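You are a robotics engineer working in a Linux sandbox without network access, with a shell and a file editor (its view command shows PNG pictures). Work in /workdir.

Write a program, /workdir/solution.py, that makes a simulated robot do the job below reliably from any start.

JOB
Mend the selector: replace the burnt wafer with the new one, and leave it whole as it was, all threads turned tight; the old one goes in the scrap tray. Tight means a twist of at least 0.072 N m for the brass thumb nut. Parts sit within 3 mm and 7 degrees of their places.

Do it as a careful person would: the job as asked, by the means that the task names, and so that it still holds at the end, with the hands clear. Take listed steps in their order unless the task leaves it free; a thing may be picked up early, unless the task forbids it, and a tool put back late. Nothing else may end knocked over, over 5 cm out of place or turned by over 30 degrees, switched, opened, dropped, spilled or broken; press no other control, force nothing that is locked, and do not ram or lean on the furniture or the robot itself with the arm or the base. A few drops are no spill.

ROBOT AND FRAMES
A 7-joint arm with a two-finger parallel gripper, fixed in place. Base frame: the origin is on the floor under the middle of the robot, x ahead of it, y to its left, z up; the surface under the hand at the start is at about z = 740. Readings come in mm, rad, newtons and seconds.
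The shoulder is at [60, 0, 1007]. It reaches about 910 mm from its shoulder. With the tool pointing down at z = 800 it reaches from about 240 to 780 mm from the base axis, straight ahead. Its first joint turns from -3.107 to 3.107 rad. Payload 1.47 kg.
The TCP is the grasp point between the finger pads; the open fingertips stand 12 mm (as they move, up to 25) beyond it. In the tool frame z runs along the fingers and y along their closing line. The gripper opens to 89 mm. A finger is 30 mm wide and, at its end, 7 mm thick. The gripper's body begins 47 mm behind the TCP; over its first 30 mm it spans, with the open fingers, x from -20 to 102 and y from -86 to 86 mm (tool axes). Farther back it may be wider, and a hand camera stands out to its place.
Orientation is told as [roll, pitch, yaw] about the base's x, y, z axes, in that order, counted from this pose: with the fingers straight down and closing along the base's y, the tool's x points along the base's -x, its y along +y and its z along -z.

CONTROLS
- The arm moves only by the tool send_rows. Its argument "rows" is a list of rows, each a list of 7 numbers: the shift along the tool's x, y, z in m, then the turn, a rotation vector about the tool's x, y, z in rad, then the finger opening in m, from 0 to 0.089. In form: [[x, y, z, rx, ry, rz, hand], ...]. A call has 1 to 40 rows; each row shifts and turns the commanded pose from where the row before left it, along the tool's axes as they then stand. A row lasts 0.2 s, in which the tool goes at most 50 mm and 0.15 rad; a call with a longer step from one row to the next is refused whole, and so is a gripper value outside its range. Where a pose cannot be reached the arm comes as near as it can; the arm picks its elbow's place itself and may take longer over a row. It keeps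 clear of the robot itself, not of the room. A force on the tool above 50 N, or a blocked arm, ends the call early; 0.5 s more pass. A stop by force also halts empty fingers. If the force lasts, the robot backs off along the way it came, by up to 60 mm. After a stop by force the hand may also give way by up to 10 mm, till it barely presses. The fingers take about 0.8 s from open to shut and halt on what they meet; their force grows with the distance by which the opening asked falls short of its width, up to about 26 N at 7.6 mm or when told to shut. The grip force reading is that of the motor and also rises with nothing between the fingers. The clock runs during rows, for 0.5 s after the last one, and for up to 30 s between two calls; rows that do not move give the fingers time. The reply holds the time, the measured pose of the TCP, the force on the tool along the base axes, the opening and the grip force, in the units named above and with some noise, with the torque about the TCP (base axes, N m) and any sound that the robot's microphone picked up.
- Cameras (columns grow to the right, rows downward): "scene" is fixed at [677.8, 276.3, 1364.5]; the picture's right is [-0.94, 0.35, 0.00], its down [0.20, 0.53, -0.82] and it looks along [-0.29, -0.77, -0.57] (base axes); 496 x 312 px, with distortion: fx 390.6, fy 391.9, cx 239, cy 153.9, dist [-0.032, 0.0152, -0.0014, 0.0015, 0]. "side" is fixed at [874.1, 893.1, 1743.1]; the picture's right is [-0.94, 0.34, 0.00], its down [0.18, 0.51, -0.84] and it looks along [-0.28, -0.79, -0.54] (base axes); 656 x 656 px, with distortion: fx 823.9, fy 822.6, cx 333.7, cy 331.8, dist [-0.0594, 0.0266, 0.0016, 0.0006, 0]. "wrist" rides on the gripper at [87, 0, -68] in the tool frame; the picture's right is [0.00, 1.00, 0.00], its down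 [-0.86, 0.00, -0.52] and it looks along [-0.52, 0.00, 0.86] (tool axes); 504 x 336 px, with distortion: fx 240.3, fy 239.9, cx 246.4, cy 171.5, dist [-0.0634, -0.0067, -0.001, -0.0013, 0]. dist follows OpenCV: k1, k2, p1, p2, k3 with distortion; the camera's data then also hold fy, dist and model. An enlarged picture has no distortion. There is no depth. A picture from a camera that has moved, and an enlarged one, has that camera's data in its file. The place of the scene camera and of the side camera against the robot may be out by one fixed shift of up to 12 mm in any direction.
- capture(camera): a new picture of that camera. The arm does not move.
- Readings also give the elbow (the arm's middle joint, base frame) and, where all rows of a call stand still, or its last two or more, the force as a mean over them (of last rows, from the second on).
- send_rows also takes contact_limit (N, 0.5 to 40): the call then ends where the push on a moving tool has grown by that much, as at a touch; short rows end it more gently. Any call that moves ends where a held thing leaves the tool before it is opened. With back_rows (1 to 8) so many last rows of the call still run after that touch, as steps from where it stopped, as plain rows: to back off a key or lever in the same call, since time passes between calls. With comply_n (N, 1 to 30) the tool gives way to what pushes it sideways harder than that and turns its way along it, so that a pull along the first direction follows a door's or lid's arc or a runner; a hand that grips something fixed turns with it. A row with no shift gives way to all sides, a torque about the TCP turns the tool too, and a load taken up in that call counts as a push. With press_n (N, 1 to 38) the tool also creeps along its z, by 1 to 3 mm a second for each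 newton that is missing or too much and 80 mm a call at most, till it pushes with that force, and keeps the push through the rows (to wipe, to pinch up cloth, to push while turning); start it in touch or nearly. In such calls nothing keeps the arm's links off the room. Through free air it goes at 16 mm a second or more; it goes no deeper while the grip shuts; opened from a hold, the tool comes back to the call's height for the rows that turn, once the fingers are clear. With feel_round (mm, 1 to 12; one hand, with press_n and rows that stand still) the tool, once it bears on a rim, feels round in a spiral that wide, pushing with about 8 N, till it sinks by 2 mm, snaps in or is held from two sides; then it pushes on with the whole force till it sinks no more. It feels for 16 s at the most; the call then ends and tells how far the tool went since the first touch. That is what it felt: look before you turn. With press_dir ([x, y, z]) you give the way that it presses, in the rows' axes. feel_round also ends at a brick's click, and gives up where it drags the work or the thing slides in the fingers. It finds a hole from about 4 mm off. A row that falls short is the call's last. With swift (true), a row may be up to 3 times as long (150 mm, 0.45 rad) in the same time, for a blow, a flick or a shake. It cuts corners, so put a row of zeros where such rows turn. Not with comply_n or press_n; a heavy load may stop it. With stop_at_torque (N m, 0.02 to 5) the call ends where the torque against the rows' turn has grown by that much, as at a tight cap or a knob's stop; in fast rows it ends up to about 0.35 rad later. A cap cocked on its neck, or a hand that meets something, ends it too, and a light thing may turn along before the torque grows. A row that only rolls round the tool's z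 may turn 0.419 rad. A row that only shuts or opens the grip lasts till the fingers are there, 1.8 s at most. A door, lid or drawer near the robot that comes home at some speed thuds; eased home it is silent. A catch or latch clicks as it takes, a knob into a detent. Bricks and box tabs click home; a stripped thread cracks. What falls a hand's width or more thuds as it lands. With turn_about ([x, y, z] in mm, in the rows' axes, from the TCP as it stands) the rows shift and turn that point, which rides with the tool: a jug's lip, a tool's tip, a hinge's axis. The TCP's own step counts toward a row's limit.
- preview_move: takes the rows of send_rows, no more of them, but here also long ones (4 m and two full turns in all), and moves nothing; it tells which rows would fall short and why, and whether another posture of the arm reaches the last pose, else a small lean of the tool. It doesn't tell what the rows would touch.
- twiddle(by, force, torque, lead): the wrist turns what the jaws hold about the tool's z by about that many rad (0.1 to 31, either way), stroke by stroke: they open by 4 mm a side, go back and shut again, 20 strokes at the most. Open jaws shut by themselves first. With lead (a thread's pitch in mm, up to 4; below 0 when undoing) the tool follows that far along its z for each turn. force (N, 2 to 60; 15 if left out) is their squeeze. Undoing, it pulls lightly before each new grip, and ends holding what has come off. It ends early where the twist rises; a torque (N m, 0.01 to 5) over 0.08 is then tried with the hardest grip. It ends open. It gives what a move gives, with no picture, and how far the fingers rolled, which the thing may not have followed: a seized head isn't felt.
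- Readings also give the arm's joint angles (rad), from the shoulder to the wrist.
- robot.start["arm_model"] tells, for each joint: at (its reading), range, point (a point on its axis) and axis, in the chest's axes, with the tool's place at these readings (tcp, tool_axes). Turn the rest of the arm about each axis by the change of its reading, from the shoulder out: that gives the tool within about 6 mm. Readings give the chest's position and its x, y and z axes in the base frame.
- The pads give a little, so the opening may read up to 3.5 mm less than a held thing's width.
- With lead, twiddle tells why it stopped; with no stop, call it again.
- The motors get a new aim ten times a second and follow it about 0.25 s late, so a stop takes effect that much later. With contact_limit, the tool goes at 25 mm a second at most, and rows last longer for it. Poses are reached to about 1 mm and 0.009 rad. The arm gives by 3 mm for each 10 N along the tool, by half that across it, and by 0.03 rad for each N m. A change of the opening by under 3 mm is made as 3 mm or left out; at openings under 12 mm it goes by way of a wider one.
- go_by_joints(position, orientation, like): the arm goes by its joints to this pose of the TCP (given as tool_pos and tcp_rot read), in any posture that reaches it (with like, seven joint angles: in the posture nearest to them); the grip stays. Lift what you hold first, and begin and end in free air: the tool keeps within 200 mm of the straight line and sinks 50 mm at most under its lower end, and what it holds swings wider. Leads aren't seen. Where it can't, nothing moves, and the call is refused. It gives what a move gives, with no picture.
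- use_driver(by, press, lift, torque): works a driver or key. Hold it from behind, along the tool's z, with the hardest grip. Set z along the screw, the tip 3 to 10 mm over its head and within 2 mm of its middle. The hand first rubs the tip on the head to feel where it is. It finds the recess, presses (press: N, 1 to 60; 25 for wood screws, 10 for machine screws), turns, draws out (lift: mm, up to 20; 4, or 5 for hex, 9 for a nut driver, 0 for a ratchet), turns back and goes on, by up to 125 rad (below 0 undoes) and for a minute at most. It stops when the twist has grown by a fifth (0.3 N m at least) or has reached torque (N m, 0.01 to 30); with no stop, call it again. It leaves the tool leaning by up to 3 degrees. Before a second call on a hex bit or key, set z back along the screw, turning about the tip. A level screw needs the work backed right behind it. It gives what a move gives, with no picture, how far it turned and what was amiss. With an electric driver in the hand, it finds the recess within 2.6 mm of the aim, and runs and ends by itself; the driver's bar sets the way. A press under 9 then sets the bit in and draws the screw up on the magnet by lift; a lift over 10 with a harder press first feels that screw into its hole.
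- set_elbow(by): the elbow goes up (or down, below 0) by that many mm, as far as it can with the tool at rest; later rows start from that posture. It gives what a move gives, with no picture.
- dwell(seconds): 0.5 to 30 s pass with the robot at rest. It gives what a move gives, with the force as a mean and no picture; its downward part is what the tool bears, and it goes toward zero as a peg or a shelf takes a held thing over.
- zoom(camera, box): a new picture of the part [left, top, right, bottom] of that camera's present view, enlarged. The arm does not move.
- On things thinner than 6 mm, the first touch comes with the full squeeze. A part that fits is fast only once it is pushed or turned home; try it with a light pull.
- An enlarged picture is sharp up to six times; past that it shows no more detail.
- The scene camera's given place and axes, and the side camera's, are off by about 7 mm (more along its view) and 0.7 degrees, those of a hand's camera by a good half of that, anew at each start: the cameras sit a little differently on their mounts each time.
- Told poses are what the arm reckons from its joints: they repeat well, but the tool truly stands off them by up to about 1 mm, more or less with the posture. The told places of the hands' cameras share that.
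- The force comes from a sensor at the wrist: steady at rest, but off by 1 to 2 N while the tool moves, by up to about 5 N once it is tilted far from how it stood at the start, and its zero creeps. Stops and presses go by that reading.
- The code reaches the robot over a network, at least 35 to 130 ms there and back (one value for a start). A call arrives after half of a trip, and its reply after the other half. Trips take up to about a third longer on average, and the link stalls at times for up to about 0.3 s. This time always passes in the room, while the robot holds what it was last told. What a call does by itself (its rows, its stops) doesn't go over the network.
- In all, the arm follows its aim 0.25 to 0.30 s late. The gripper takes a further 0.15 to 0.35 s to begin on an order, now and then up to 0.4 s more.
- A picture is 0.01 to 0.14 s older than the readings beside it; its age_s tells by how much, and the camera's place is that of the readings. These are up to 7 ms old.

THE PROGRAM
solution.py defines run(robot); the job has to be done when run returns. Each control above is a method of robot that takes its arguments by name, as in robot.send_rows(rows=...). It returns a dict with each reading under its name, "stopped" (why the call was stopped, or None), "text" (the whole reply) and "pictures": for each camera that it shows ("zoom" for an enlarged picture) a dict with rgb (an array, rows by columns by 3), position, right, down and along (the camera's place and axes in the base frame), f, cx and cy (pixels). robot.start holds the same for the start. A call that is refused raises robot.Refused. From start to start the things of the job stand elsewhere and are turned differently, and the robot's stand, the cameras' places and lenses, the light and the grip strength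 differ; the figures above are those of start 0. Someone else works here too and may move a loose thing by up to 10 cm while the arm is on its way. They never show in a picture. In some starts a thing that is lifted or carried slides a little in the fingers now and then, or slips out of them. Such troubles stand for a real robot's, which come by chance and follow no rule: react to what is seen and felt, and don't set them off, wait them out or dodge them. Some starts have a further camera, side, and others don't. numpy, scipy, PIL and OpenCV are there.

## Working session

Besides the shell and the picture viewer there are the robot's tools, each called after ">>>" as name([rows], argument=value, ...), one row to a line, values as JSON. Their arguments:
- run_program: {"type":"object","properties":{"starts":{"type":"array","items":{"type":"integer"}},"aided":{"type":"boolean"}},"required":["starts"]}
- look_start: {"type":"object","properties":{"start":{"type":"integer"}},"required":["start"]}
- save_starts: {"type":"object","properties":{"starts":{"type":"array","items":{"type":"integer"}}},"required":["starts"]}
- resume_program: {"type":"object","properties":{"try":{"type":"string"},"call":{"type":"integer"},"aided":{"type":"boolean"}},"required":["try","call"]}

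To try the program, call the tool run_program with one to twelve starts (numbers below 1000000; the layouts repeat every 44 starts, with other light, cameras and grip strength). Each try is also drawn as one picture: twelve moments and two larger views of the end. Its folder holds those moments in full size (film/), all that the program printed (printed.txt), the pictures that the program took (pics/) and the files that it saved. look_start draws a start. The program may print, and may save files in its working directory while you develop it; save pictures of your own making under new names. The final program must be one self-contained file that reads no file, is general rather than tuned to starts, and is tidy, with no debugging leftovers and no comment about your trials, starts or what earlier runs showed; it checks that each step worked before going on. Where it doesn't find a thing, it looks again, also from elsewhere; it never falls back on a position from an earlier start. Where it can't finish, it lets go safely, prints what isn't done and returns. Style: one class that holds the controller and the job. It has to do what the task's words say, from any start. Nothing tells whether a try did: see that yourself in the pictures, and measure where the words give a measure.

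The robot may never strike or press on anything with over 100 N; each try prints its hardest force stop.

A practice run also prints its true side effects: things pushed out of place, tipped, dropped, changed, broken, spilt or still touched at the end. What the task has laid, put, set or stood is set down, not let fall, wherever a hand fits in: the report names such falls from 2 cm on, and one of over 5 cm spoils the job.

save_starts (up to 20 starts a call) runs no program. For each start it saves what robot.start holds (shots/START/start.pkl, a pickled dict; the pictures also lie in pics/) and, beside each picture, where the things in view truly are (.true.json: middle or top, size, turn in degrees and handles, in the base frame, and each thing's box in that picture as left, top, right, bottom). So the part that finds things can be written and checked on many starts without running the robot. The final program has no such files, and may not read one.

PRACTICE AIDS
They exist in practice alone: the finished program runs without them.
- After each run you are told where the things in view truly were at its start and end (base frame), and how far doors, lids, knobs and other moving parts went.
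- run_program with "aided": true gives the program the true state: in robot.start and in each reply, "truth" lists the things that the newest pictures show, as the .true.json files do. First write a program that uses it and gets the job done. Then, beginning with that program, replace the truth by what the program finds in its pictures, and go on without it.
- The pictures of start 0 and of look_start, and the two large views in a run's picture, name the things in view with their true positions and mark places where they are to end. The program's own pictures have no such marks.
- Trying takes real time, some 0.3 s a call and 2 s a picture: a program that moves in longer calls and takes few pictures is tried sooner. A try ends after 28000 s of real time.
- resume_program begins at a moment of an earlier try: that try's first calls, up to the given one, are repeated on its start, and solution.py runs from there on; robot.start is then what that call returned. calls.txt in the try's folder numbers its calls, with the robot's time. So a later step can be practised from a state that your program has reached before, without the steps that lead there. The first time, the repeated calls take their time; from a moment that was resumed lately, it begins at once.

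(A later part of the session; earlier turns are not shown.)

View /workdir/m1.png

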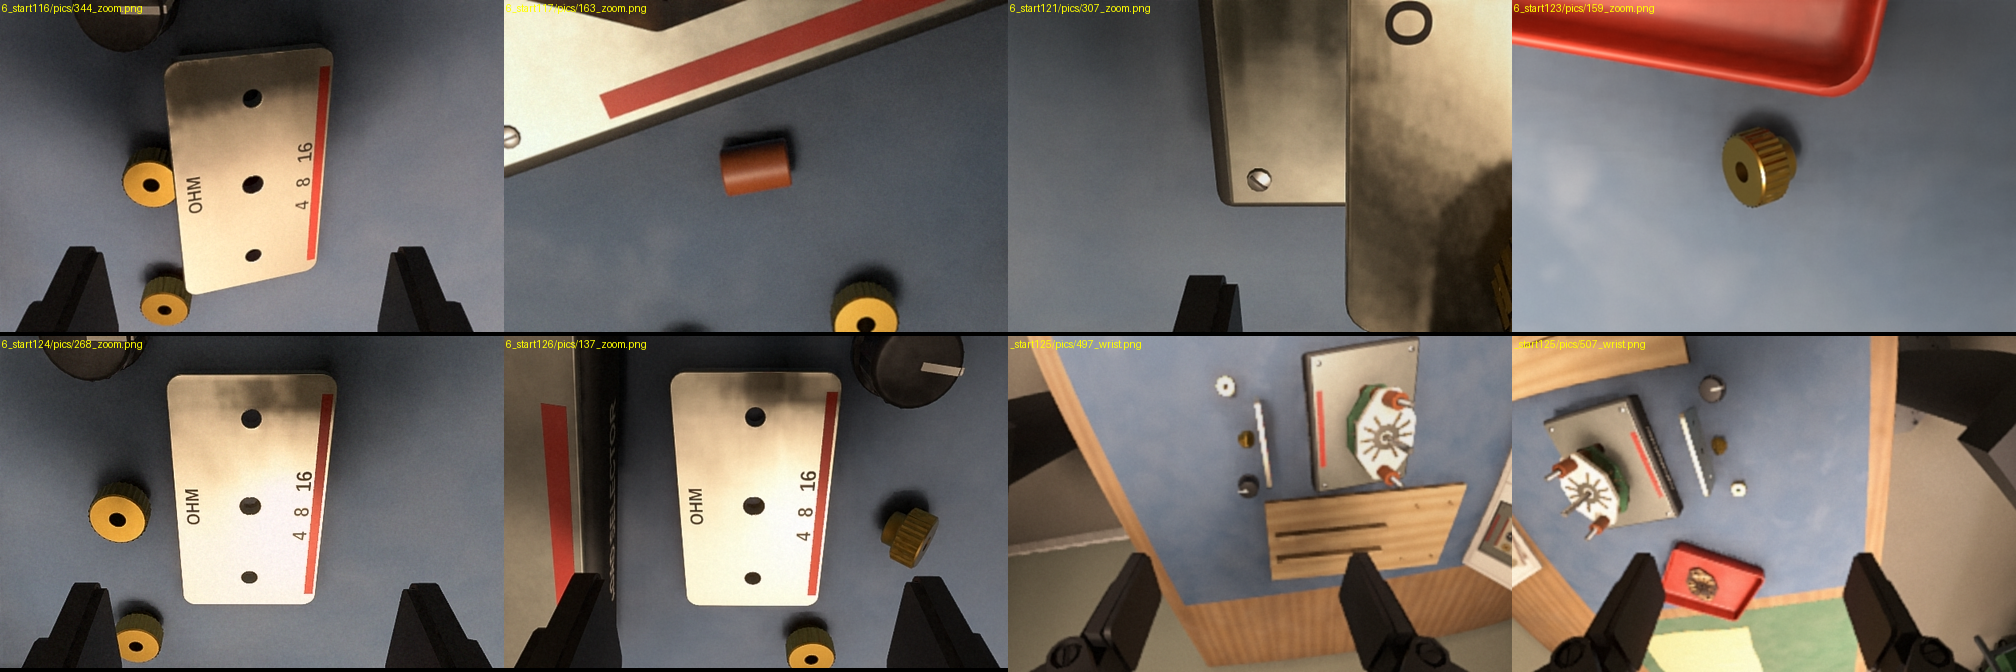

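```bash
cd /workdir/dev; wc -l geo.py parts.py main.py hooks.py; cat build.sh; cat parts.py
```

```text
  336 geo.py
  198 parts.py
  745 main.py
  125 hooks.py
 1404 total
#!/bin/bash
# build.sh final | dev [STOP] [RUN CALL]
cd /workdir/dev
if [ "$1" = final ]; then cat geo.py parts.py main.py > ../solution.py
else
  R=None; [ -n "$3" ] && R="('$3', $4)"
  (cat geo.py parts.py main.py; echo; echo "STOP = ${2:-99}; RESUME = $R; DROPS = ${DROPS:-0}; DROP_STEPS = ${DROP_STEPS:-[1,2,3,4,5,6,7,8,9,10,11,12,13,15]}; TUMBLE = ${TUMBLE:-0}; LIMIT = ${LIMIT:-2100}"; cat hooks.py; [ -f extra.py ] && cat extra.py) > ../solution.py
fi
python3 -m py_compile ../solution.py && echo built


# ---------------------------------------------------------------- the things of the job
# Frames lie in the middle of the underside: x along the length, y away from red stripe and pointer, z up.

# width: across the grip; gap: the opening to come in with; waist: height of the middle of the gripped band;
# depth: how far the fingertips should pass the waist; x, z: the part's seat in the selector.
Part = namedtuple("Part", "name kind height width gap waist depth x z")

BURNT_WAFER = Part("burnt wafer", "wafer", 6, 50, 66, 3, 6, 0, 76)
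NEW_WAFER = BURNT_WAFER._replace(name="new wafer")
LEFT_SPACER = Part("left spacer", "spacer", 18, 12, 26, 9, 4, -32, 82)
RIGHT_SPACER = LEFT_SPACER._replace(name="right spacer", x=32)
PLATE = Part("scale plate", "plate", 5, 52, 68, 2.5, 5, 0, 100)
LEFT_NUT = Part("left thumb nut", "nut", 14, 18.5, 27, 9.5, 5, -32, 105)
RIGHT_NUT = LEFT_NUT._replace(name="right thumb nut", x=32)
KNOB = Part("knob", "knob", 20, 23.7, 40, 11, 6, 0, 108)
TRAY = Part("scrap tray", "tray", 25, 130, 0, 0, 0, 0, 0)

UPPER_PARTS = [LEFT_SPACER, RIGHT_SPACER, PLATE, LEFT_NUT, RIGHT_NUT, KNOB]
FLAT, ROUND = ("wafer", "plate"), ("spacer", "nut")
LID_TOP, STUD_TOP, SHAFT_TOP = 34.0, 115.0, 121.0
THREAD_PITCH = 0.8
TIGHTENING = 0.14      # N m, about twice of what counts as tight
RESTING_TILTS = {"spacer": (0, 90), "nut": (0, 62, 90, 180), "knob": (0, 99, 180)}   # degrees
PARKING = [(60, -135), (0, -135), (-60, -135), (0, -205), (85, -205), (-85, -205),
           (30, -135), (-30, -135), (0, -170), (40, -205), (-40, -205), (130, -205), (-130, -205)]


def holes(z):
    return shape(line(circle(3.1, 32), z), line(circle(3.1, -32), z), line(circle(3.5), z))


def post(radius, top, x):
    return shape(block(circle(radius, x), 34, top), line(circle(radius - 0.7, x)[::2], top))


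SHAPES = {
    "wafer": shape(prism(np.array([(40, -8), (40, 8), (14.5, 25), (-14.5, 25),
                                   (-40, 8), (-40, -8), (-14.5, -25), (14.5, -25)]), 0, 6), holes(6)),
    "plate": shape(prism(box(92, 52, corner=5), 0, 5), holes(5), line(box(80.5, 3.25, 0, -23.2), 5.1)),
    "spacer": shape(drum(6.3, 0.3, 17.8), line(circle(3.2), 17.8), line(circle(3.2), 0.2)),
    "nut": shape(block(circle(9), 5, 13.5), block(circle(6.5), 0, 5),
                 {"drums": [(0, 0, 9.25, 5.5, 13), (0, 0, 6.5, 0, 5)]}, line(circle(8.8), 14),
                 line(circle(9.2), 5.2, 4.0), line(circle(2.8), 14), line(circle(6), 0), line(circle(2.8), 0)),
    "knob": shape(drum(13.5, 0, 2.8), block(circle(11.7), 2.8, 19), {"drums": [(0, 0, 12.1, 4, 18)]},
                  line(circle(11.25), 20.3), line(box(2.3, 10.4, 0, -6), 20.3, 1.0), line(circle(4), 0)),
    "tray": shape(line(box(130, 150, corner=8), 25, 4.0),
                  *[block(wall, 0, 24) for side in (1, -1)
                    for wall in (box(3, 150, side * 63.5), box(130, 3, 0, side * 73.5))]),
}
BASE_SHAPE = shape(block(box(146, 106), 0, 33.5), line(box(141.3, 101.2), 33.8, 3.0),
                   line(box(80.5, 6, 0, -45.2), 34),
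                   *[line(circle(2.75, x, y)[::3], 34.4) for x in (-64.3, 64.3) for y in (-44.3, 44.3)],
                   post(2.5, STUD_TOP, 32), post(2.5, STUD_TOP, -32), post(3, SHAFT_TOP, 0),
                   block(circle(6, 32), 34, 76), block(circle(6, -32), 34, 76),
                   {"solids": placed(SHAPES["wafer"], 0, 0, 52)["solids"]})


def middle_of(part, frame):
    return carried(frame, part.height / 2 * UP)


def outline_of(part, frame):
    return carried(frame, np.vstack(SHAPES[part.kind]["edges"])[:, :3])


def resting_poses(part, place, tilt, step):
    """The ways in which the part can lie at that tilt over a place, step degrees apart."""
    piece = pose(turn=(0, math.radians(tilt), 0)) @ pose(-part.height / 2 * UP)
    piece = raised(piece, -outline_of(part, piece)[:, 2].min() if tilt else part.height / 2)
    if part.kind in RESTING_TILTS and tilt % 180 == 0:
        return [place @ piece]
    turns = range(-180, 180, step) if part.kind in ("nut", "knob") else range(-90, 90, step)
    return [frame @ piece for frame in variants(place, turns)]


def on_known_floor(frame):
    return tilt_of(frame) < 1e-3 and min(abs(frame[2, 3] - z) for z in (MAT_Z, RAIL_Z)) < 1e-3


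def right_way_round(view, part, frame):
    """The pose turned so that it agrees with the knob's white pointer or the plate's red stripe."""
    if part is KNOB and tilt_of(frame) < 0.5:
        frames = variants(frame, range(0, 360, 5))
        pointer = np.array([(0, -y, part.height) for y in range(4, 11)])
        light = np.array([colours_at(view, carried(each, pointer))[0].mean() for each in frames])
        return frames[(2 * light - np.roll(light, 4) - np.roll(light, -4)).argmax()]
    if part is PLATE:
        stripe = np.array([(x, -23.2, part.height) for x in range(-36, 37, 3)])
        return max(variants(frame, (0, 180)),
                   key=lambda each: (chroma(colours_at(view, carried(each, stripe))[0]) @ (1, -1, 0)).mean())
    return frame


# ---------------------------------------------------------------- the arm and the hand

SHOULDER = np.array([60.0, 0.0, 1007.0])
WRIST_LENGTH = 247.0   # from the wrist's middle to the TCP
WRIST_REACH = 718.0    # from the shoulder to the wrist's middle
CLEAR_Z = 910.0        # the TCP's height at which a held part passes over the selector
ROLL_LIMIT = 2.6       # of the last joint
STEEPEST = 1.13        # the pitch up to which the hand stays clear of the mat
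STROKE_RISE = THREAD_PITCH * ROLL_LIMIT / math.pi   # of a nut in one stroke of the last joint


def tip_length(opening):
    """How far the fingertips stand beyond the TCP."""
    return math.sqrt(55 ** 2 - (opening / 2 - 9) ** 2) - 29.8


def finger(side, opening):
    """The solids of one finger in the tool's frame."""
    return shape(block(box(31, 9, 0, side * (opening / 2 + 4.5)), -50, tip_length(opening) + 0.5),
                 block(box(33, 24, 0, side * (opening / 2 + 12)), -50, tip_length(opening) - 17))


def lattice(step, *ranges):
    axes = [np.linspace(low, high, 1 + math.ceil((high - low) / step)) for low, high in ranges]
    return np.stack(np.meshgrid(*axes), -1).reshape(-1, len(ranges))


def hand_points(part):
    """Points that fill the hand as it comes in to grip the part, in the tool's frame."""
    inner, tip = part.gap / 2 - 1, tip_length(part.width)
    one = np.vstack([lattice(4, (-15, 15), (inner, inner + 9), (tip - 17, tip)),
                     lattice(5, (-17, 17), (inner, inner + 26), (-47, tip - 17))])
    return np.vstack([one, one * (1, -1, 1), lattice(7, (-22, 104), (-86, 86), (-61, -47)),
                      lattice(16, (-45, 110), (-86, 86), (-240, -77))])


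def clashes(points, solids):
    return any(((points @ planes[:, :3].T + planes[:, 3]).max(1) < 0.3).any() for planes in solids)


def bearing(place):
    return math.atan2(place[1] - SHOULDER[1], place[0] - SHOULDER[0])


def overreach(tool):
    return norm(tool[:3, 3] - WRIST_LENGTH * tool[:3, 2] - SHOULDER) - WRIST_REACH


def within_reach(tool):
    """The tool's pose, drawn towards the robot as far as it must be."""
    angle = bearing(tool[:3, 3])
    for _ in range(150):
        if overreach(tool) <= 0:
            break
        tool = shifted(tool, (-2 * math.cos(angle), -2 * math.sin(angle), 0))
    return tool


def roll_of(tool):
    """About where the last joint stands at this pose."""
    return wrap(bearing(tool[:3, 3]) - math.atan2(tool[0, 1], -tool[1, 1]))


def at_height(frame, z):
    return shifted(frame, UP * (z - frame[2, 3]))


def raised(frame, by):
    return shifted(frame, UP * by)


def turned(frame, turn, about):
    """The pose turned by a rotation vector in the base's axes about a point."""
    return pose(about, turn) @ shifted(frame, -np.asarray(about))


def backed(tool, by):
    """The tool's pose drawn back along its fingers."""
    return tool @ pose((0, 0, -by))


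def grip_of(part, depth=None, pitch=0.0, along=0.0):
    """The tool's pose in the frame of a part that it grips; a pitch above 0 lifts the camera's side."""
    depth = part.depth if depth is None else depth
    return pose((0, 0, part.waist), (0, -pitch, 0)) @ pose((along, 0, tip_length(part.width) - depth)) @ FLIP


def lowest_tip(part, tool):
    """The height of the lowest corner of the fingers that grip the part."""
    return carried(tool, np.array([(x, 0, tip_length(part.width)) for x in (15, -15)]))[:, 2].min()


def grip_frames(part, frame):
    """The part's frame turned about its waist to each stand in which it can be gripped from above."""
    anyhow = sorted(range(-165, 181, 15), key=abs)
    if part.kind in FLAT or tilt_of(frame) < 0.5:
        return variants(frame, anyhow if part.kind in ROUND else [0, 180] + anyhow * (part is KNOB))
    stand = level(*(carried(frame, part.waist * UP) - part.waist * UP), math.atan2(frame[1, 2], frame[0, 2]))
    return variants(stand, anyhow if tilt_of(frame) > 2.8 else (0, 180))


class Setback(Exception):
    """A step went wrong; it may be tried again."""
```

```bash
cd /workdir/dev; sed -n 1,420p main.py
```

```text
class SelectorRepair:
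    def __init__(self, robot):
        self.robot = robot
        self.reading_shift = np.zeros(3)
        self.read(robot.start)
        self.aim = self.tool
        self.hand = self.opening
        wrist = robot.start["pictures"]["wrist"]
        self.lens = {key: wrist[key] for key in ("f", "fy", "cx", "cy", "dist")}
        self.picture_size = np.array(wrist["rgb"].shape[1::-1])
        self.sightings = []    # (tool, camera) as told, for each picture
        self.align_readings(camera_pose(wrist))
        self.camera_offset = np.eye(4)
        self.selector = None
        self.stack = [BURNT_WAFER] + UPPER_PARTS
        self.lying = {}        # the poses of the loose things, as last seen
        self.held = None
        self.in_hand = None    # the held part's pose in the tool's frame
        self.failed_grips = []

    # ------------------------------------------------------------ moving

    def read(self, reply):
        self.tool = pose(reply["tool_pos"] + self.reading_shift)
        self.tool[:3, :3] = Rotation.from_euler("xyz", reply["tcp_rot"]).as_matrix() @ np.diag([-1, 1, -1])
        self.force = np.array(reply["ft_force"])
        self.opening = reply["opening"]
        self.stopped = reply["stopped"] or ""

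    def send(self, course, rest=0, **options):
        """Sends a row for each item of the course: a pose to go to, or a finger opening. True if nothing stopped it."""
        start, rows = self.aim, []
        for item in course + [None] * rest:
            step = np.eye(4)
            if isinstance(item, np.ndarray):
                step, self.aim = inverse(self.aim) @ item, item
            elif item is not None:
                self.hand = item
            rows.append(np.round([*step[:3, 3] / 1000, *turn_of(step), self.hand / 1000], 7).tolist())
        for first in range(0, len(rows), 40):
            self.read(self.robot.send_rows(rows=rows[first:first + 40], **options))
            if self.stopped:
                way = (self.aim - start)[:3, 3]
                self.aim = shifted(self.aim, way * ((self.tool - self.aim)[:3, 3] @ way) / max(way @ way, 1e-6))
                break
        miss = inverse(self.aim) @ self.tool
        astray = norm(miss[:3, 3]) > 4 + 0.4 * norm(self.force) or norm(turn_of(miss)) > 0.04
        if astray or "now the measured one" in self.stopped:
            self.aim = self.tool
        if self.held and (self.opening < self.held.width - 4 or "left the tool" in self.stopped):
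            part, self.held = self.held, None
            self.lying[part] = self.tool @ self.in_hand
            raise Setback(f"the {part.name} slipped out of the fingers")
        return not (self.stopped or astray)

    @staticmethod
    def stretch(start, end, step):
        """Poses along the straight way from start to end."""
        shift, turn = (end - start)[:3, 3], turn_of(inverse(start) @ end)
        count = max(1, math.ceil(norm(shift) / step - 0.01), math.ceil(norm(turn) / 0.14))
        return [shifted(start, shift * k / count) @ pose(turn=turn * k / count) for k in range(1, count + 1)]

    @staticmethod
    def rolled(start, angle):
        """Poses that turn the tool about its own axis; above 0 is the way that tightens."""
        count = max(1, math.ceil(abs(angle) / 0.41))
        return [start @ level(0, 0, 0, angle * k / count) for k in range(1, count + 1)]

    def move(self, *legs, **options):
        """Goes straight through legs of (pose, mm a row)."""
        poses = [self.aim]
        for end, step in legs:
            poses += self.stretch(poses[-1], end, step)
        return self.send(poses[1:], **options)

    def travel(self, target, hand=None):
        """Goes up, over the selector and down to the target, never through the last joint's stop."""
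        if hand and not self.held:
            self.hand = hand
        height = max(CLEAR_Z - 15 * bool(self.held), min(self.aim[2, 3], target[2, 3]))
        start = within_reach(at_height(self.aim, max(height, self.aim[2, 3])))
        end = within_reach(at_height(target, max(height, target[2, 3])))
        swing = wrap(bearing(end[:3, 3]) - bearing(start[:3, 3])) - (roll_of(end) - roll_of(start))
        half = shifted(turned(start, UP * swing / 2, start[:3, 3]), (end - start)[:3, 3] / 2)
        ways = [start, half, end, target] if abs(swing) > 2 else [start, end, target]
        if norm((target - self.aim)[:2, 3]) < 12 and norm(turn_of(inverse(self.aim) @ target)) < 0.2:
            ways = [target]
        ways = [way for way, last in zip(ways, [self.aim] + ways) if not np.allclose(way, last, atol=1e-3)]
        arrived = self.move(*[(way, 30 if self.held else 45) for way in ways], rest=1)
        if not arrived and (self.stopped or not self.move((target, 20), rest=1, contact_limit=10)):
            raise Setback(f"the arm did not get to its place ({self.stopped or 'out of reach'})")
        self.aim = shifted(self.aim, 0.3 * (self.tool - self.aim)[:3, 3])

    def press(self, force, course=(), rest=3, **options):
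        """Pushes straight down with that force, through the course, and eases off again."""
        before = self.aim
        self.send(list(course), rest, press_n=force, press_dir=(-self.aim[2, :3]).tolist(), **options)
        self.aim = before
        for _ in range(4):
            self.aim = shifted(self.aim, (self.tool - self.aim)[:3, 3])
            if self.force[2] < 2.5:
                break
            self.move((raised(self.aim, 0.45 * self.force[2]), 10), rest=2)

    def let_go(self):
        part, self.held = self.held, None
        self.lying[part] = self.tool @ self.in_hand
        self.send([part.gap])

    # ------------------------------------------------------------ seeing

    def align_readings(self, camera):
        """Learns the camera's mount, and the small fixed shift between its told place and the tool's."""
        self.sightings.append((shifted(self.tool, -self.reading_shift), camera))
        tools, cameras = np.array(self.sightings).swapaxes(0, 1)
        rows = np.vstack([np.hstack([tool[:3, :3], np.eye(3)]) for tool in tools] + [0.3 * np.eye(6)[3:]])
        values = np.linalg.lstsq(rows, np.append((cameras - tools)[:, :3, 3], np.zeros(3)), rcond=None)[0]
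        self.mount = pose(values[:3], Rotation.from_matrix((inverse(tools) @ cameras)[:, :3, :3]).mean().as_rotvec())
        change, self.reading_shift = values[3:] - self.reading_shift, values[3:]
        self.tool, self.aim = shifted(self.tool, change), shifted(self.aim, change)

    def look(self, point=None, span=None):
        """A picture from the hand's camera; with a point, enlarged to about span mm round it."""
        if point is None:
            picture = self.robot.capture(camera="wrist")["pictures"]["wrist"]
        else:
            camera = self.tool @ self.mount @ self.camera_offset
            middle = project({**self.lens, "pose": camera}, point)
            size = span * self.lens["f"] / norm(point - camera[:3, 3]) / self.picture_size[1]
            half = self.picture_size * np.clip(size, 1 / 6, 0.8) / 2
            middle = np.clip(middle, half, self.picture_size - half)
            corners = np.round([*(middle - half), *(middle + half)]).astype(int).tolist()
            picture = self.robot.zoom(camera="wrist", box=corners)["pictures"]["zoom"]
        told = camera_pose(picture)
        self.align_readings(told)
        tool = told @ inverse(self.mount)
        screens = [solid for side in (1, -1) for solid in solids_at(finger(side, self.opening), tool)]
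        if self.held:
            screens += solids_at(SHAPES[self.held.kind], tool @ self.in_hand)
        return {**picture, "pose": told @ self.camera_offset, "tool": tool, "screens": screens}

    def look_for(self, part, point=None, span=None):
        """A picture in which the rest of the selector may hide the part."""
        view = self.look(point, span)
        view["screens"] += solids_at(self.selector_shape(part), self.selector)
        return view

    def selector_shape(self, but=None):
        return shape(BASE_SHAPE, *[placed(SHAPES[part.kind], part.x, 0, part.z) for part in self.stack if part != but])

    def count_as_mounted(self, part):
        self.stack.append(part)
        del self.lying[part]

    def seat_of(self, part):
        return self.selector @ pose((part.x, 0, part.z))

    @staticmethod
    def over(frame, z, back=0.0):
        """The tool's pose at height z over a frame, moved back from the camera's side."""
        return within_reach(at_height(frame @ pose((-back, 0, 0)) @ FLIP, z))

    def view_from(self, point, roll, z, back=0.0):
        """Brings the hand over a point, with the last joint at roll."""
        self.travel(self.over(level(*point, bearing(point) - roll), z, back), 89)

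    def first_bearing(self):
        """The direction in which the fixed camera shows the most of the blue mat."""
        picture = self.robot.start["pictures"]["scene"]
        angles = np.radians(np.arange(-170, 171, 5))
        radii = np.arange(380, 700, 20)
        points = np.stack([SHOULDER[0] + np.outer(np.cos(angles), radii), np.outer(np.sin(angles), radii),
                           np.full((len(angles), len(radii)), MAT_Z)], -1)
        colours, seen = colours_at({**picture, "pose": camera_pose(picture)}, points)
        blue = chroma(colours) @ (-1, 0, 1)
        votes = (seen & (blue > np.percentile(blue[seen], 60))).sum(1)
        return angles[np.convolve(votes, np.hanning(13), "same").argmax()]

    def fit_selector(self, guess):
        """One enlarged view of the selector, and its pose in it, however the camera is set."""
        piece = self.selector_shape()
        view = self.look(guess[:3, 3] + 95 * UP, 135)
        frame = sweep([view], piece, variants(guess, (-4, -2, 0, 2, 4), range(-12, 13, 4)), 21, 1.5)[0]
        frame = sweep([view], piece, variants(frame, (-1, 0, 1), (-2, 0, 2)), 3)[0]
        frame, share = refine([view], piece, frame, (5, 5, 5, 0.01, 0.01, 0.05))
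        return view, frame, share

    def find_selector(self):
        first = self.first_bearing()
        for turn in (0, -0.5, 0.5, -1.0, 1.0, -1.5, 1.5):
            angle = float(np.clip(first + turn, -2.9, 2.9))
            outward = np.array([math.cos(angle), math.sin(angle), 0])
            place = SHOULDER + 520 * outward + 43 * UP
            try:
                self.read(self.robot.go_by_joints(position=place.tolist(), like=[angle, 0.2, 0, 1.5, 0, 1.4, 1.57],
                                                  orientation=[0.0, 0.0, wrap(angle + math.pi / 2)]))
            except self.robot.Refused:
                continue
            self.aim = level(*(place + self.reading_shift), angle - math.pi / 2) @ FLIP
            self.send([89])
            view = self.look()
            middle = level(*(place + 90 * outward)[:2], MAT_Z, angle - math.pi / 2)
            for degrees in (range(-32, 33, 4), range(36, 325, 6)):
                for guess in sweep([view], self.selector_shape(), variants(middle, degrees), 200, 4.0, 2):
                    _, frame, share = self.fit_selector(guess)
                    if share > 0.5:
                        self.selector = level(*frame[:2, 3], MAT_Z, yaw_of(frame))
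                        return
        raise Setback("the selector was not found")

    def calibrate_camera(self):
        """Looks at the selector from several sides, to learn its pose and the camera's true place on the hand."""
        views, frames = [], []
        for roll, z, back in ((1.57, 950, 30), (-1.57, 915, 25), (0, 915, 30), (1.57, 895, 0)):
            self.view_from(self.selector[:3, 3], roll, z, back)
            view, frame, share = self.fit_selector(self.selector)
            if share > 0.55:
                views.append(view)
                frames.append(frame)
        if len(views) < 3:
            raise Setback("the selector could not be seen from enough sides")
        offset, selector = calibrate(views, self.selector_shape(), frames)
        views = [{**view, "pose": view["pose"] @ offset} for view in views]
        if refine(views, self.selector_shape(), selector, (1, 1, 0, 0, 0, 0.01), 0.5)[1] < 0.45:
            raise Setback("the views of the selector do not agree")
        self.camera_offset, self.selector = self.camera_offset @ offset, selector

    def check_selector(self):
        """Looks whether the selector stands where it stood, and follows it if not. True if it does."""
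        piece = self.selector_shape()
        view = self.look(self.selector[:3, 3] + 70 * UP, 150)
        frame, share = refine([view], piece, self.selector, (3, 3, 0, 0, 0, 0.03))
        if share > 0.5 and norm((frame - self.selector)[:3, 3]) < 1.0:
            return True
        for roll in (1.57, 0, -1.57):
            if share > 0.5:
                break
            self.view_from(self.selector[:3, 3], roll, 950, 30)
            guess = sweep([self.look()], piece, variants(self.selector, range(-40, 41, 4)), 120, 3.0)[0]
            view, frame, _ = self.fit_selector(guess)
            frame, share = refine([view], piece, level(*frame[:2, 3], MAT_Z, yaw_of(frame)), (3, 3, 0, 0, 0, 0.03))
        if share <= 0.5:
            raise Setback("the selector was lost from sight")
        self.selector = frame
        return False

    def go_over_seat(self, part, height=None):
        """Brings the hand over the part's seat, wherever the selector stands; with a height, the held part."""
        for _ in range(5):
            seat = self.seat_of(part)
            tool = self.over(seat, CLEAR_Z, 10) if height is None else raised(seat @ inverse(self.in_hand), height)
            self.travel(tool, part.gap)
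            if self.check_selector():
                return
        raise Setback("the selector does not stand still")

    def fit_lying(self, part, frame):
        """The pose of a part that lies upright about at frame, as seen from here, or None."""
        piece, turn = SHAPES[part.kind], 0.1 * (part.kind not in ROUND)
        view = self.look(middle_of(part, frame), min(max(75, 2 * part.width + 10), 235))
        frame = sweep([view], piece, variants(frame, (-8, -4, 0, 4, 8) if turn else (0,)), 8, 0.5)[0]
        frame = refine([view], piece, frame, (3, 3, 0, 0, 0, turn), 1.0)[0]
        frame, share = refine([view], piece, right_way_round(view, part, frame), (3, 3, 0, 0, 0, turn), 1.0)
        return frame if share > 0.45 else None

    def look_closely(self, part, frame):
        """Goes near a part that lies upright about at frame. Returns its pose, or None."""
        handy = min(variants(frame, (0, 180)), key=lambda each: abs(roll_of(each @ FLIP) - 1))
        if part is TRAY:
            self.travel(self.over(handy, CLEAR_Z, 20), 89)
        else:
            tool = within_reach(raised(handy @ grip_of(part), 60))
            self.travel(self.over(handy, CLEAR_Z) if self.touches(part, tool) else tool, part.gap)
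        return self.fit_lying(part, frame)

    def others_like(self, part):
        """The middles of the known things that look like the part."""
        fixed = {"spacer": [(x, 0, z) for x in (-32, 32) for z in (43, 67)], "wafer": [(0, 0, 55)]}
        things = {**self.lying, **{other: self.seat_of(other) for other in self.stack}}
        return ([middle_of(other, frame) for other, frame in things.items()
                 if other != part and abs(other.width - part.width) < 12]
                + [carried(self.selector, np.array(point)) for point in fixed.get(part.kind, [])])

    def hints(self, part, view, place, z, span, count):
        """Spots at height z round a place where the view hints at the part, leaving out what is known."""
        large = part.kind not in RESTING_TILTS
        spot = level(*place[:2], z, yaw_of(self.selector))
        frames = [frame for tilt in RESTING_TILTS.get(part.kind, (0,))
                  for frame in resting_poses(part, spot, tilt, 6 if large else 30)]
        spots = []
        for frame in sweep([{**view, "screens": []}], SHAPES[part.kind], frames, span, 3.0 if large else 1.5, 40):
            middle = middle_of(part, frame)
            corner = middle + (part.width / 4, part.width / 4, part.height / 2)
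            known = any(norm((middle - other) * (1, 1, 0.6)) < 12 for other in self.others_like(part))
            at_leaflet = carried(inverse(self.selector), middle)[1] > 130 and not large
            if not (known or at_leaflet or hidden(corner[None], view["pose"][:3, 3], view["screens"])[0]):
                spots.append(shifted(spot, (middle - spot[:3, 3]) * (1, 1, 0)))
        return spots[:count]

    def selector_floors(self, part):
        """The heights at which the part can come to rest on the selector."""
        top = max([58] + [other.z + other.height for other in self.stack if other.kind in FLAT])
        heights = {SHAFT_TOP if part.kind in FLAT else LID_TOP, top, part.z + 4.5 * (part.kind == "nut")}
        return [MAT_Z + height for height in sorted(heights)]

    def likely_spots(self, part, place):
        """Where the part may lie round a place: on the mat, on the board or on the selector."""
        view = self.look_for(part)
        floors = (RAIL_Z, MAT_Z) if part.kind in FLAT else (MAT_Z,)
        spots = [spot for z in floors for spot in self.hints(part, view, place, z, 135, 4 // len(floors))]
        if part is not TRAY and norm((place - self.selector[:3, 3])[:2]) < 130:
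            view = self.look_for(part, self.selector[:3, 3] + 60 * UP, 170)
            for z in self.selector_floors(part):
                spots += self.hints(part, view, self.selector[:3, 3], z, *((72, 3) if z < MAT_Z + 40 else (45, 1)))
        return spots

    def fit_resting(self, part, views, spots):
        """The pose that agrees best with the views, of all ways to rest at one of the spots, and how well it does."""
        piece, fits = SHAPES[part.kind], []
        doubt = (3, 3, 0, 0, 0, 0.1) if len(views) == 1 and part.kind not in RESTING_TILTS else (2, 2, 2) + (0.1,) * 3
        for spot in spots:
            for tilt in RESTING_TILTS.get(part.kind, (0,)):
                frame = sweep(views, piece, resting_poses(part, spot, tilt, 15 if part.width < 30 else 4), 9)[0]
                frame = refine(views, piece, right_way_round(views[-1], part, frame), doubt, 1.0)[0]
                shares = [agreement(view, piece, frame) for view in views]
                off_floor = abs(outline_of(part, frame)[:, 2].min() - spot[2, 3]) * (len(views) - 1)
                fits.append((frame, (min(shares) + np.mean(shares)) / 2 - 0.015 * off_floor))
        return max(fits, key=lambda fit: fit[1])

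    def confirm(self, part, first, frame):
        """Looks at a likely part from another side. Returns the pose that both views agree on, or None."""
        middle, seen_from = middle_of(part, frame), roll_of(first["tool"])
        self.view_from(middle, seen_from - math.copysign(1.3, seen_from), max(CLEAR_Z, middle[2] + 90))
        second = self.look_for(part, middle, max(90, 2 * part.width + 20))
        floors = [z for z in [MAT_Z, BOARD_Z, RAIL_Z] + self.selector_floors(part) if abs(z - middle[2]) < 36]
        spots = [level(*along_ray(first, middle, z + part.height / 2)[:2], z, yaw_of(self.selector)) for z in floors]
        frame, share = self.fit_resting(part, [first, second], spots or [frame])
        known = any(norm(middle_of(part, frame) - other) < 10 for other in self.others_like(part))
        return frame if share > 0.34 and not known else None

    def search(self, part, around):
        """Looks for a loose thing round a place, from one side after another, and then farther afield."""
        stands = [(around, roll) for roll in (1.57, 0.2, -1.57)]
        stands += [(carried(self.selector, np.array([x, y, 0])), roll)
                   for x, y, roll in ((0, -170, 1.57), (0, 0, 0), (190, -90, 1.57), (-190, -90, 1.57),
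                                      (0, 40, -1.57), (190, 60, 0), (-190, 60, 0))]
        for point, roll in stands:
            place = np.array([*point[:2], MAT_Z])
            self.view_from(place, roll, CLEAR_Z + 10 if self.held or part.kind in RESTING_TILTS else 960, 10)
            looks = []
            for spot in self.likely_spots(part, place):
                view = self.look_for(part, middle_of(part, spot), max(70, 1.5 * part.width + 40))
                looks.append((view, *self.fit_resting(part, [view], [spot])))
                if looks[-1][2] > 0.6:
                    break
            for view, frame, share in sorted(looks, key=lambda look: -look[2])[:3]:
                if share > (0.5 if part is TRAY else 0.33):
                    frame = frame if part is TRAY else self.confirm(part, view, frame)
                    if frame is not None:
                        return self.settled(part, frame)
        raise Setback(f"the {part.name} was not found")

    def settled(self, part, frame):
        """The pose, made exact where it shows the part standing on the mat or the rails."""
        if part.kind == "spacer" and frame[2, 2] < 0:
            frame = frame @ pose(part.height * UP) @ FLIP
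        if tilt_of(frame) > (0.06 if part.kind in FLAT else 0.25):
            return frame
        z = next((z for z in (MAT_Z, RAIL_Z) if abs(frame[2, 3] - z) < 2), frame[2, 3])
        return level(*middle_of(part, frame)[:2], z, yaw_of(self.selector if part.kind in ROUND else frame))

    def locate(self, part):
        """Finds a loose thing: where it was last seen, or else wherever it has got to."""
        last = self.lying[part]
        frame = self.look_closely(part, last) if on_known_floor(last) else None
        if frame is None:
            frame = self.search(part, last[:3, 3])
            closer = self.look_closely(part, frame) if on_known_floor(frame) else None
            frame = frame if closer is None else closer
        self.lying[part] = frame
        return frame

    def measure_held(self):
        """Sees how the part sits in the fingers. A slide takes it down or tips it about the closing line."""
        part, self.held = self.held, None
        piece = SHAPES[part.kind]
        view = self.look(middle_of(part, self.tool @ self.in_hand), max(65, part.width + 35))
        self.held = part
        expected = view["tool"] @ self.in_hand
        flat = part.kind in FLAT
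        turn = 0.05 * flat
        frame = sweep([view], piece, [expected], 1.0, 0.5)[0]
        frame, share = refine([view], piece, frame, (2, 2, 0, 0, 0.03 * flat, turn), 0.8)
        if share < (0.7 if flat else 0.5) or abs((inverse(expected) @ frame)[0, 3]) > 1.1:
            middle = pose((0, 0, part.waist))
            slid = [raised(expected, -down) @ middle @ pose(turn=(0, math.radians(tilt), 0)) @ inverse(middle)
                    for down in np.arange(-2, 12, 0.7) for tilt in range(-15, 16, 3)]
            other = sweep([view], piece, slid, 2.0 if flat else 0.5, 0.5)[0]
            other, other_share = refine([view], piece, other, (1 if flat else 0.02, 2, 3, 0.02, 0.1, turn), 0.8)
            if other_share > share - 0.05:
                frame, share = other, other_share
        if share < 0.35:
            raise Setback(f"the {part.name} does not sit in the fingers as it should")
        self.in_hand = inverse(view["tool"]) @ frame

    # ------------------------------------------------------------ picking up and putting down

    def touches(self, part, *tools):
        """Whether the hand, opened for the part, would touch another known thing at any of these poses."""
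        solids = solids_at(self.selector_shape(part), self.selector)
        for other, frame in self.lying.items():
            if other != part:
                solids += solids_at(SHAPES[other.kind], frame)
        points = hand_points(part)
        return any(clashes(carried(tool, points), solids) for tool in tools)

    def choose_grip(self, part, frame):
        """The handiest pose of the tool that grips the loose part, is in reach and touches nothing else."""
```

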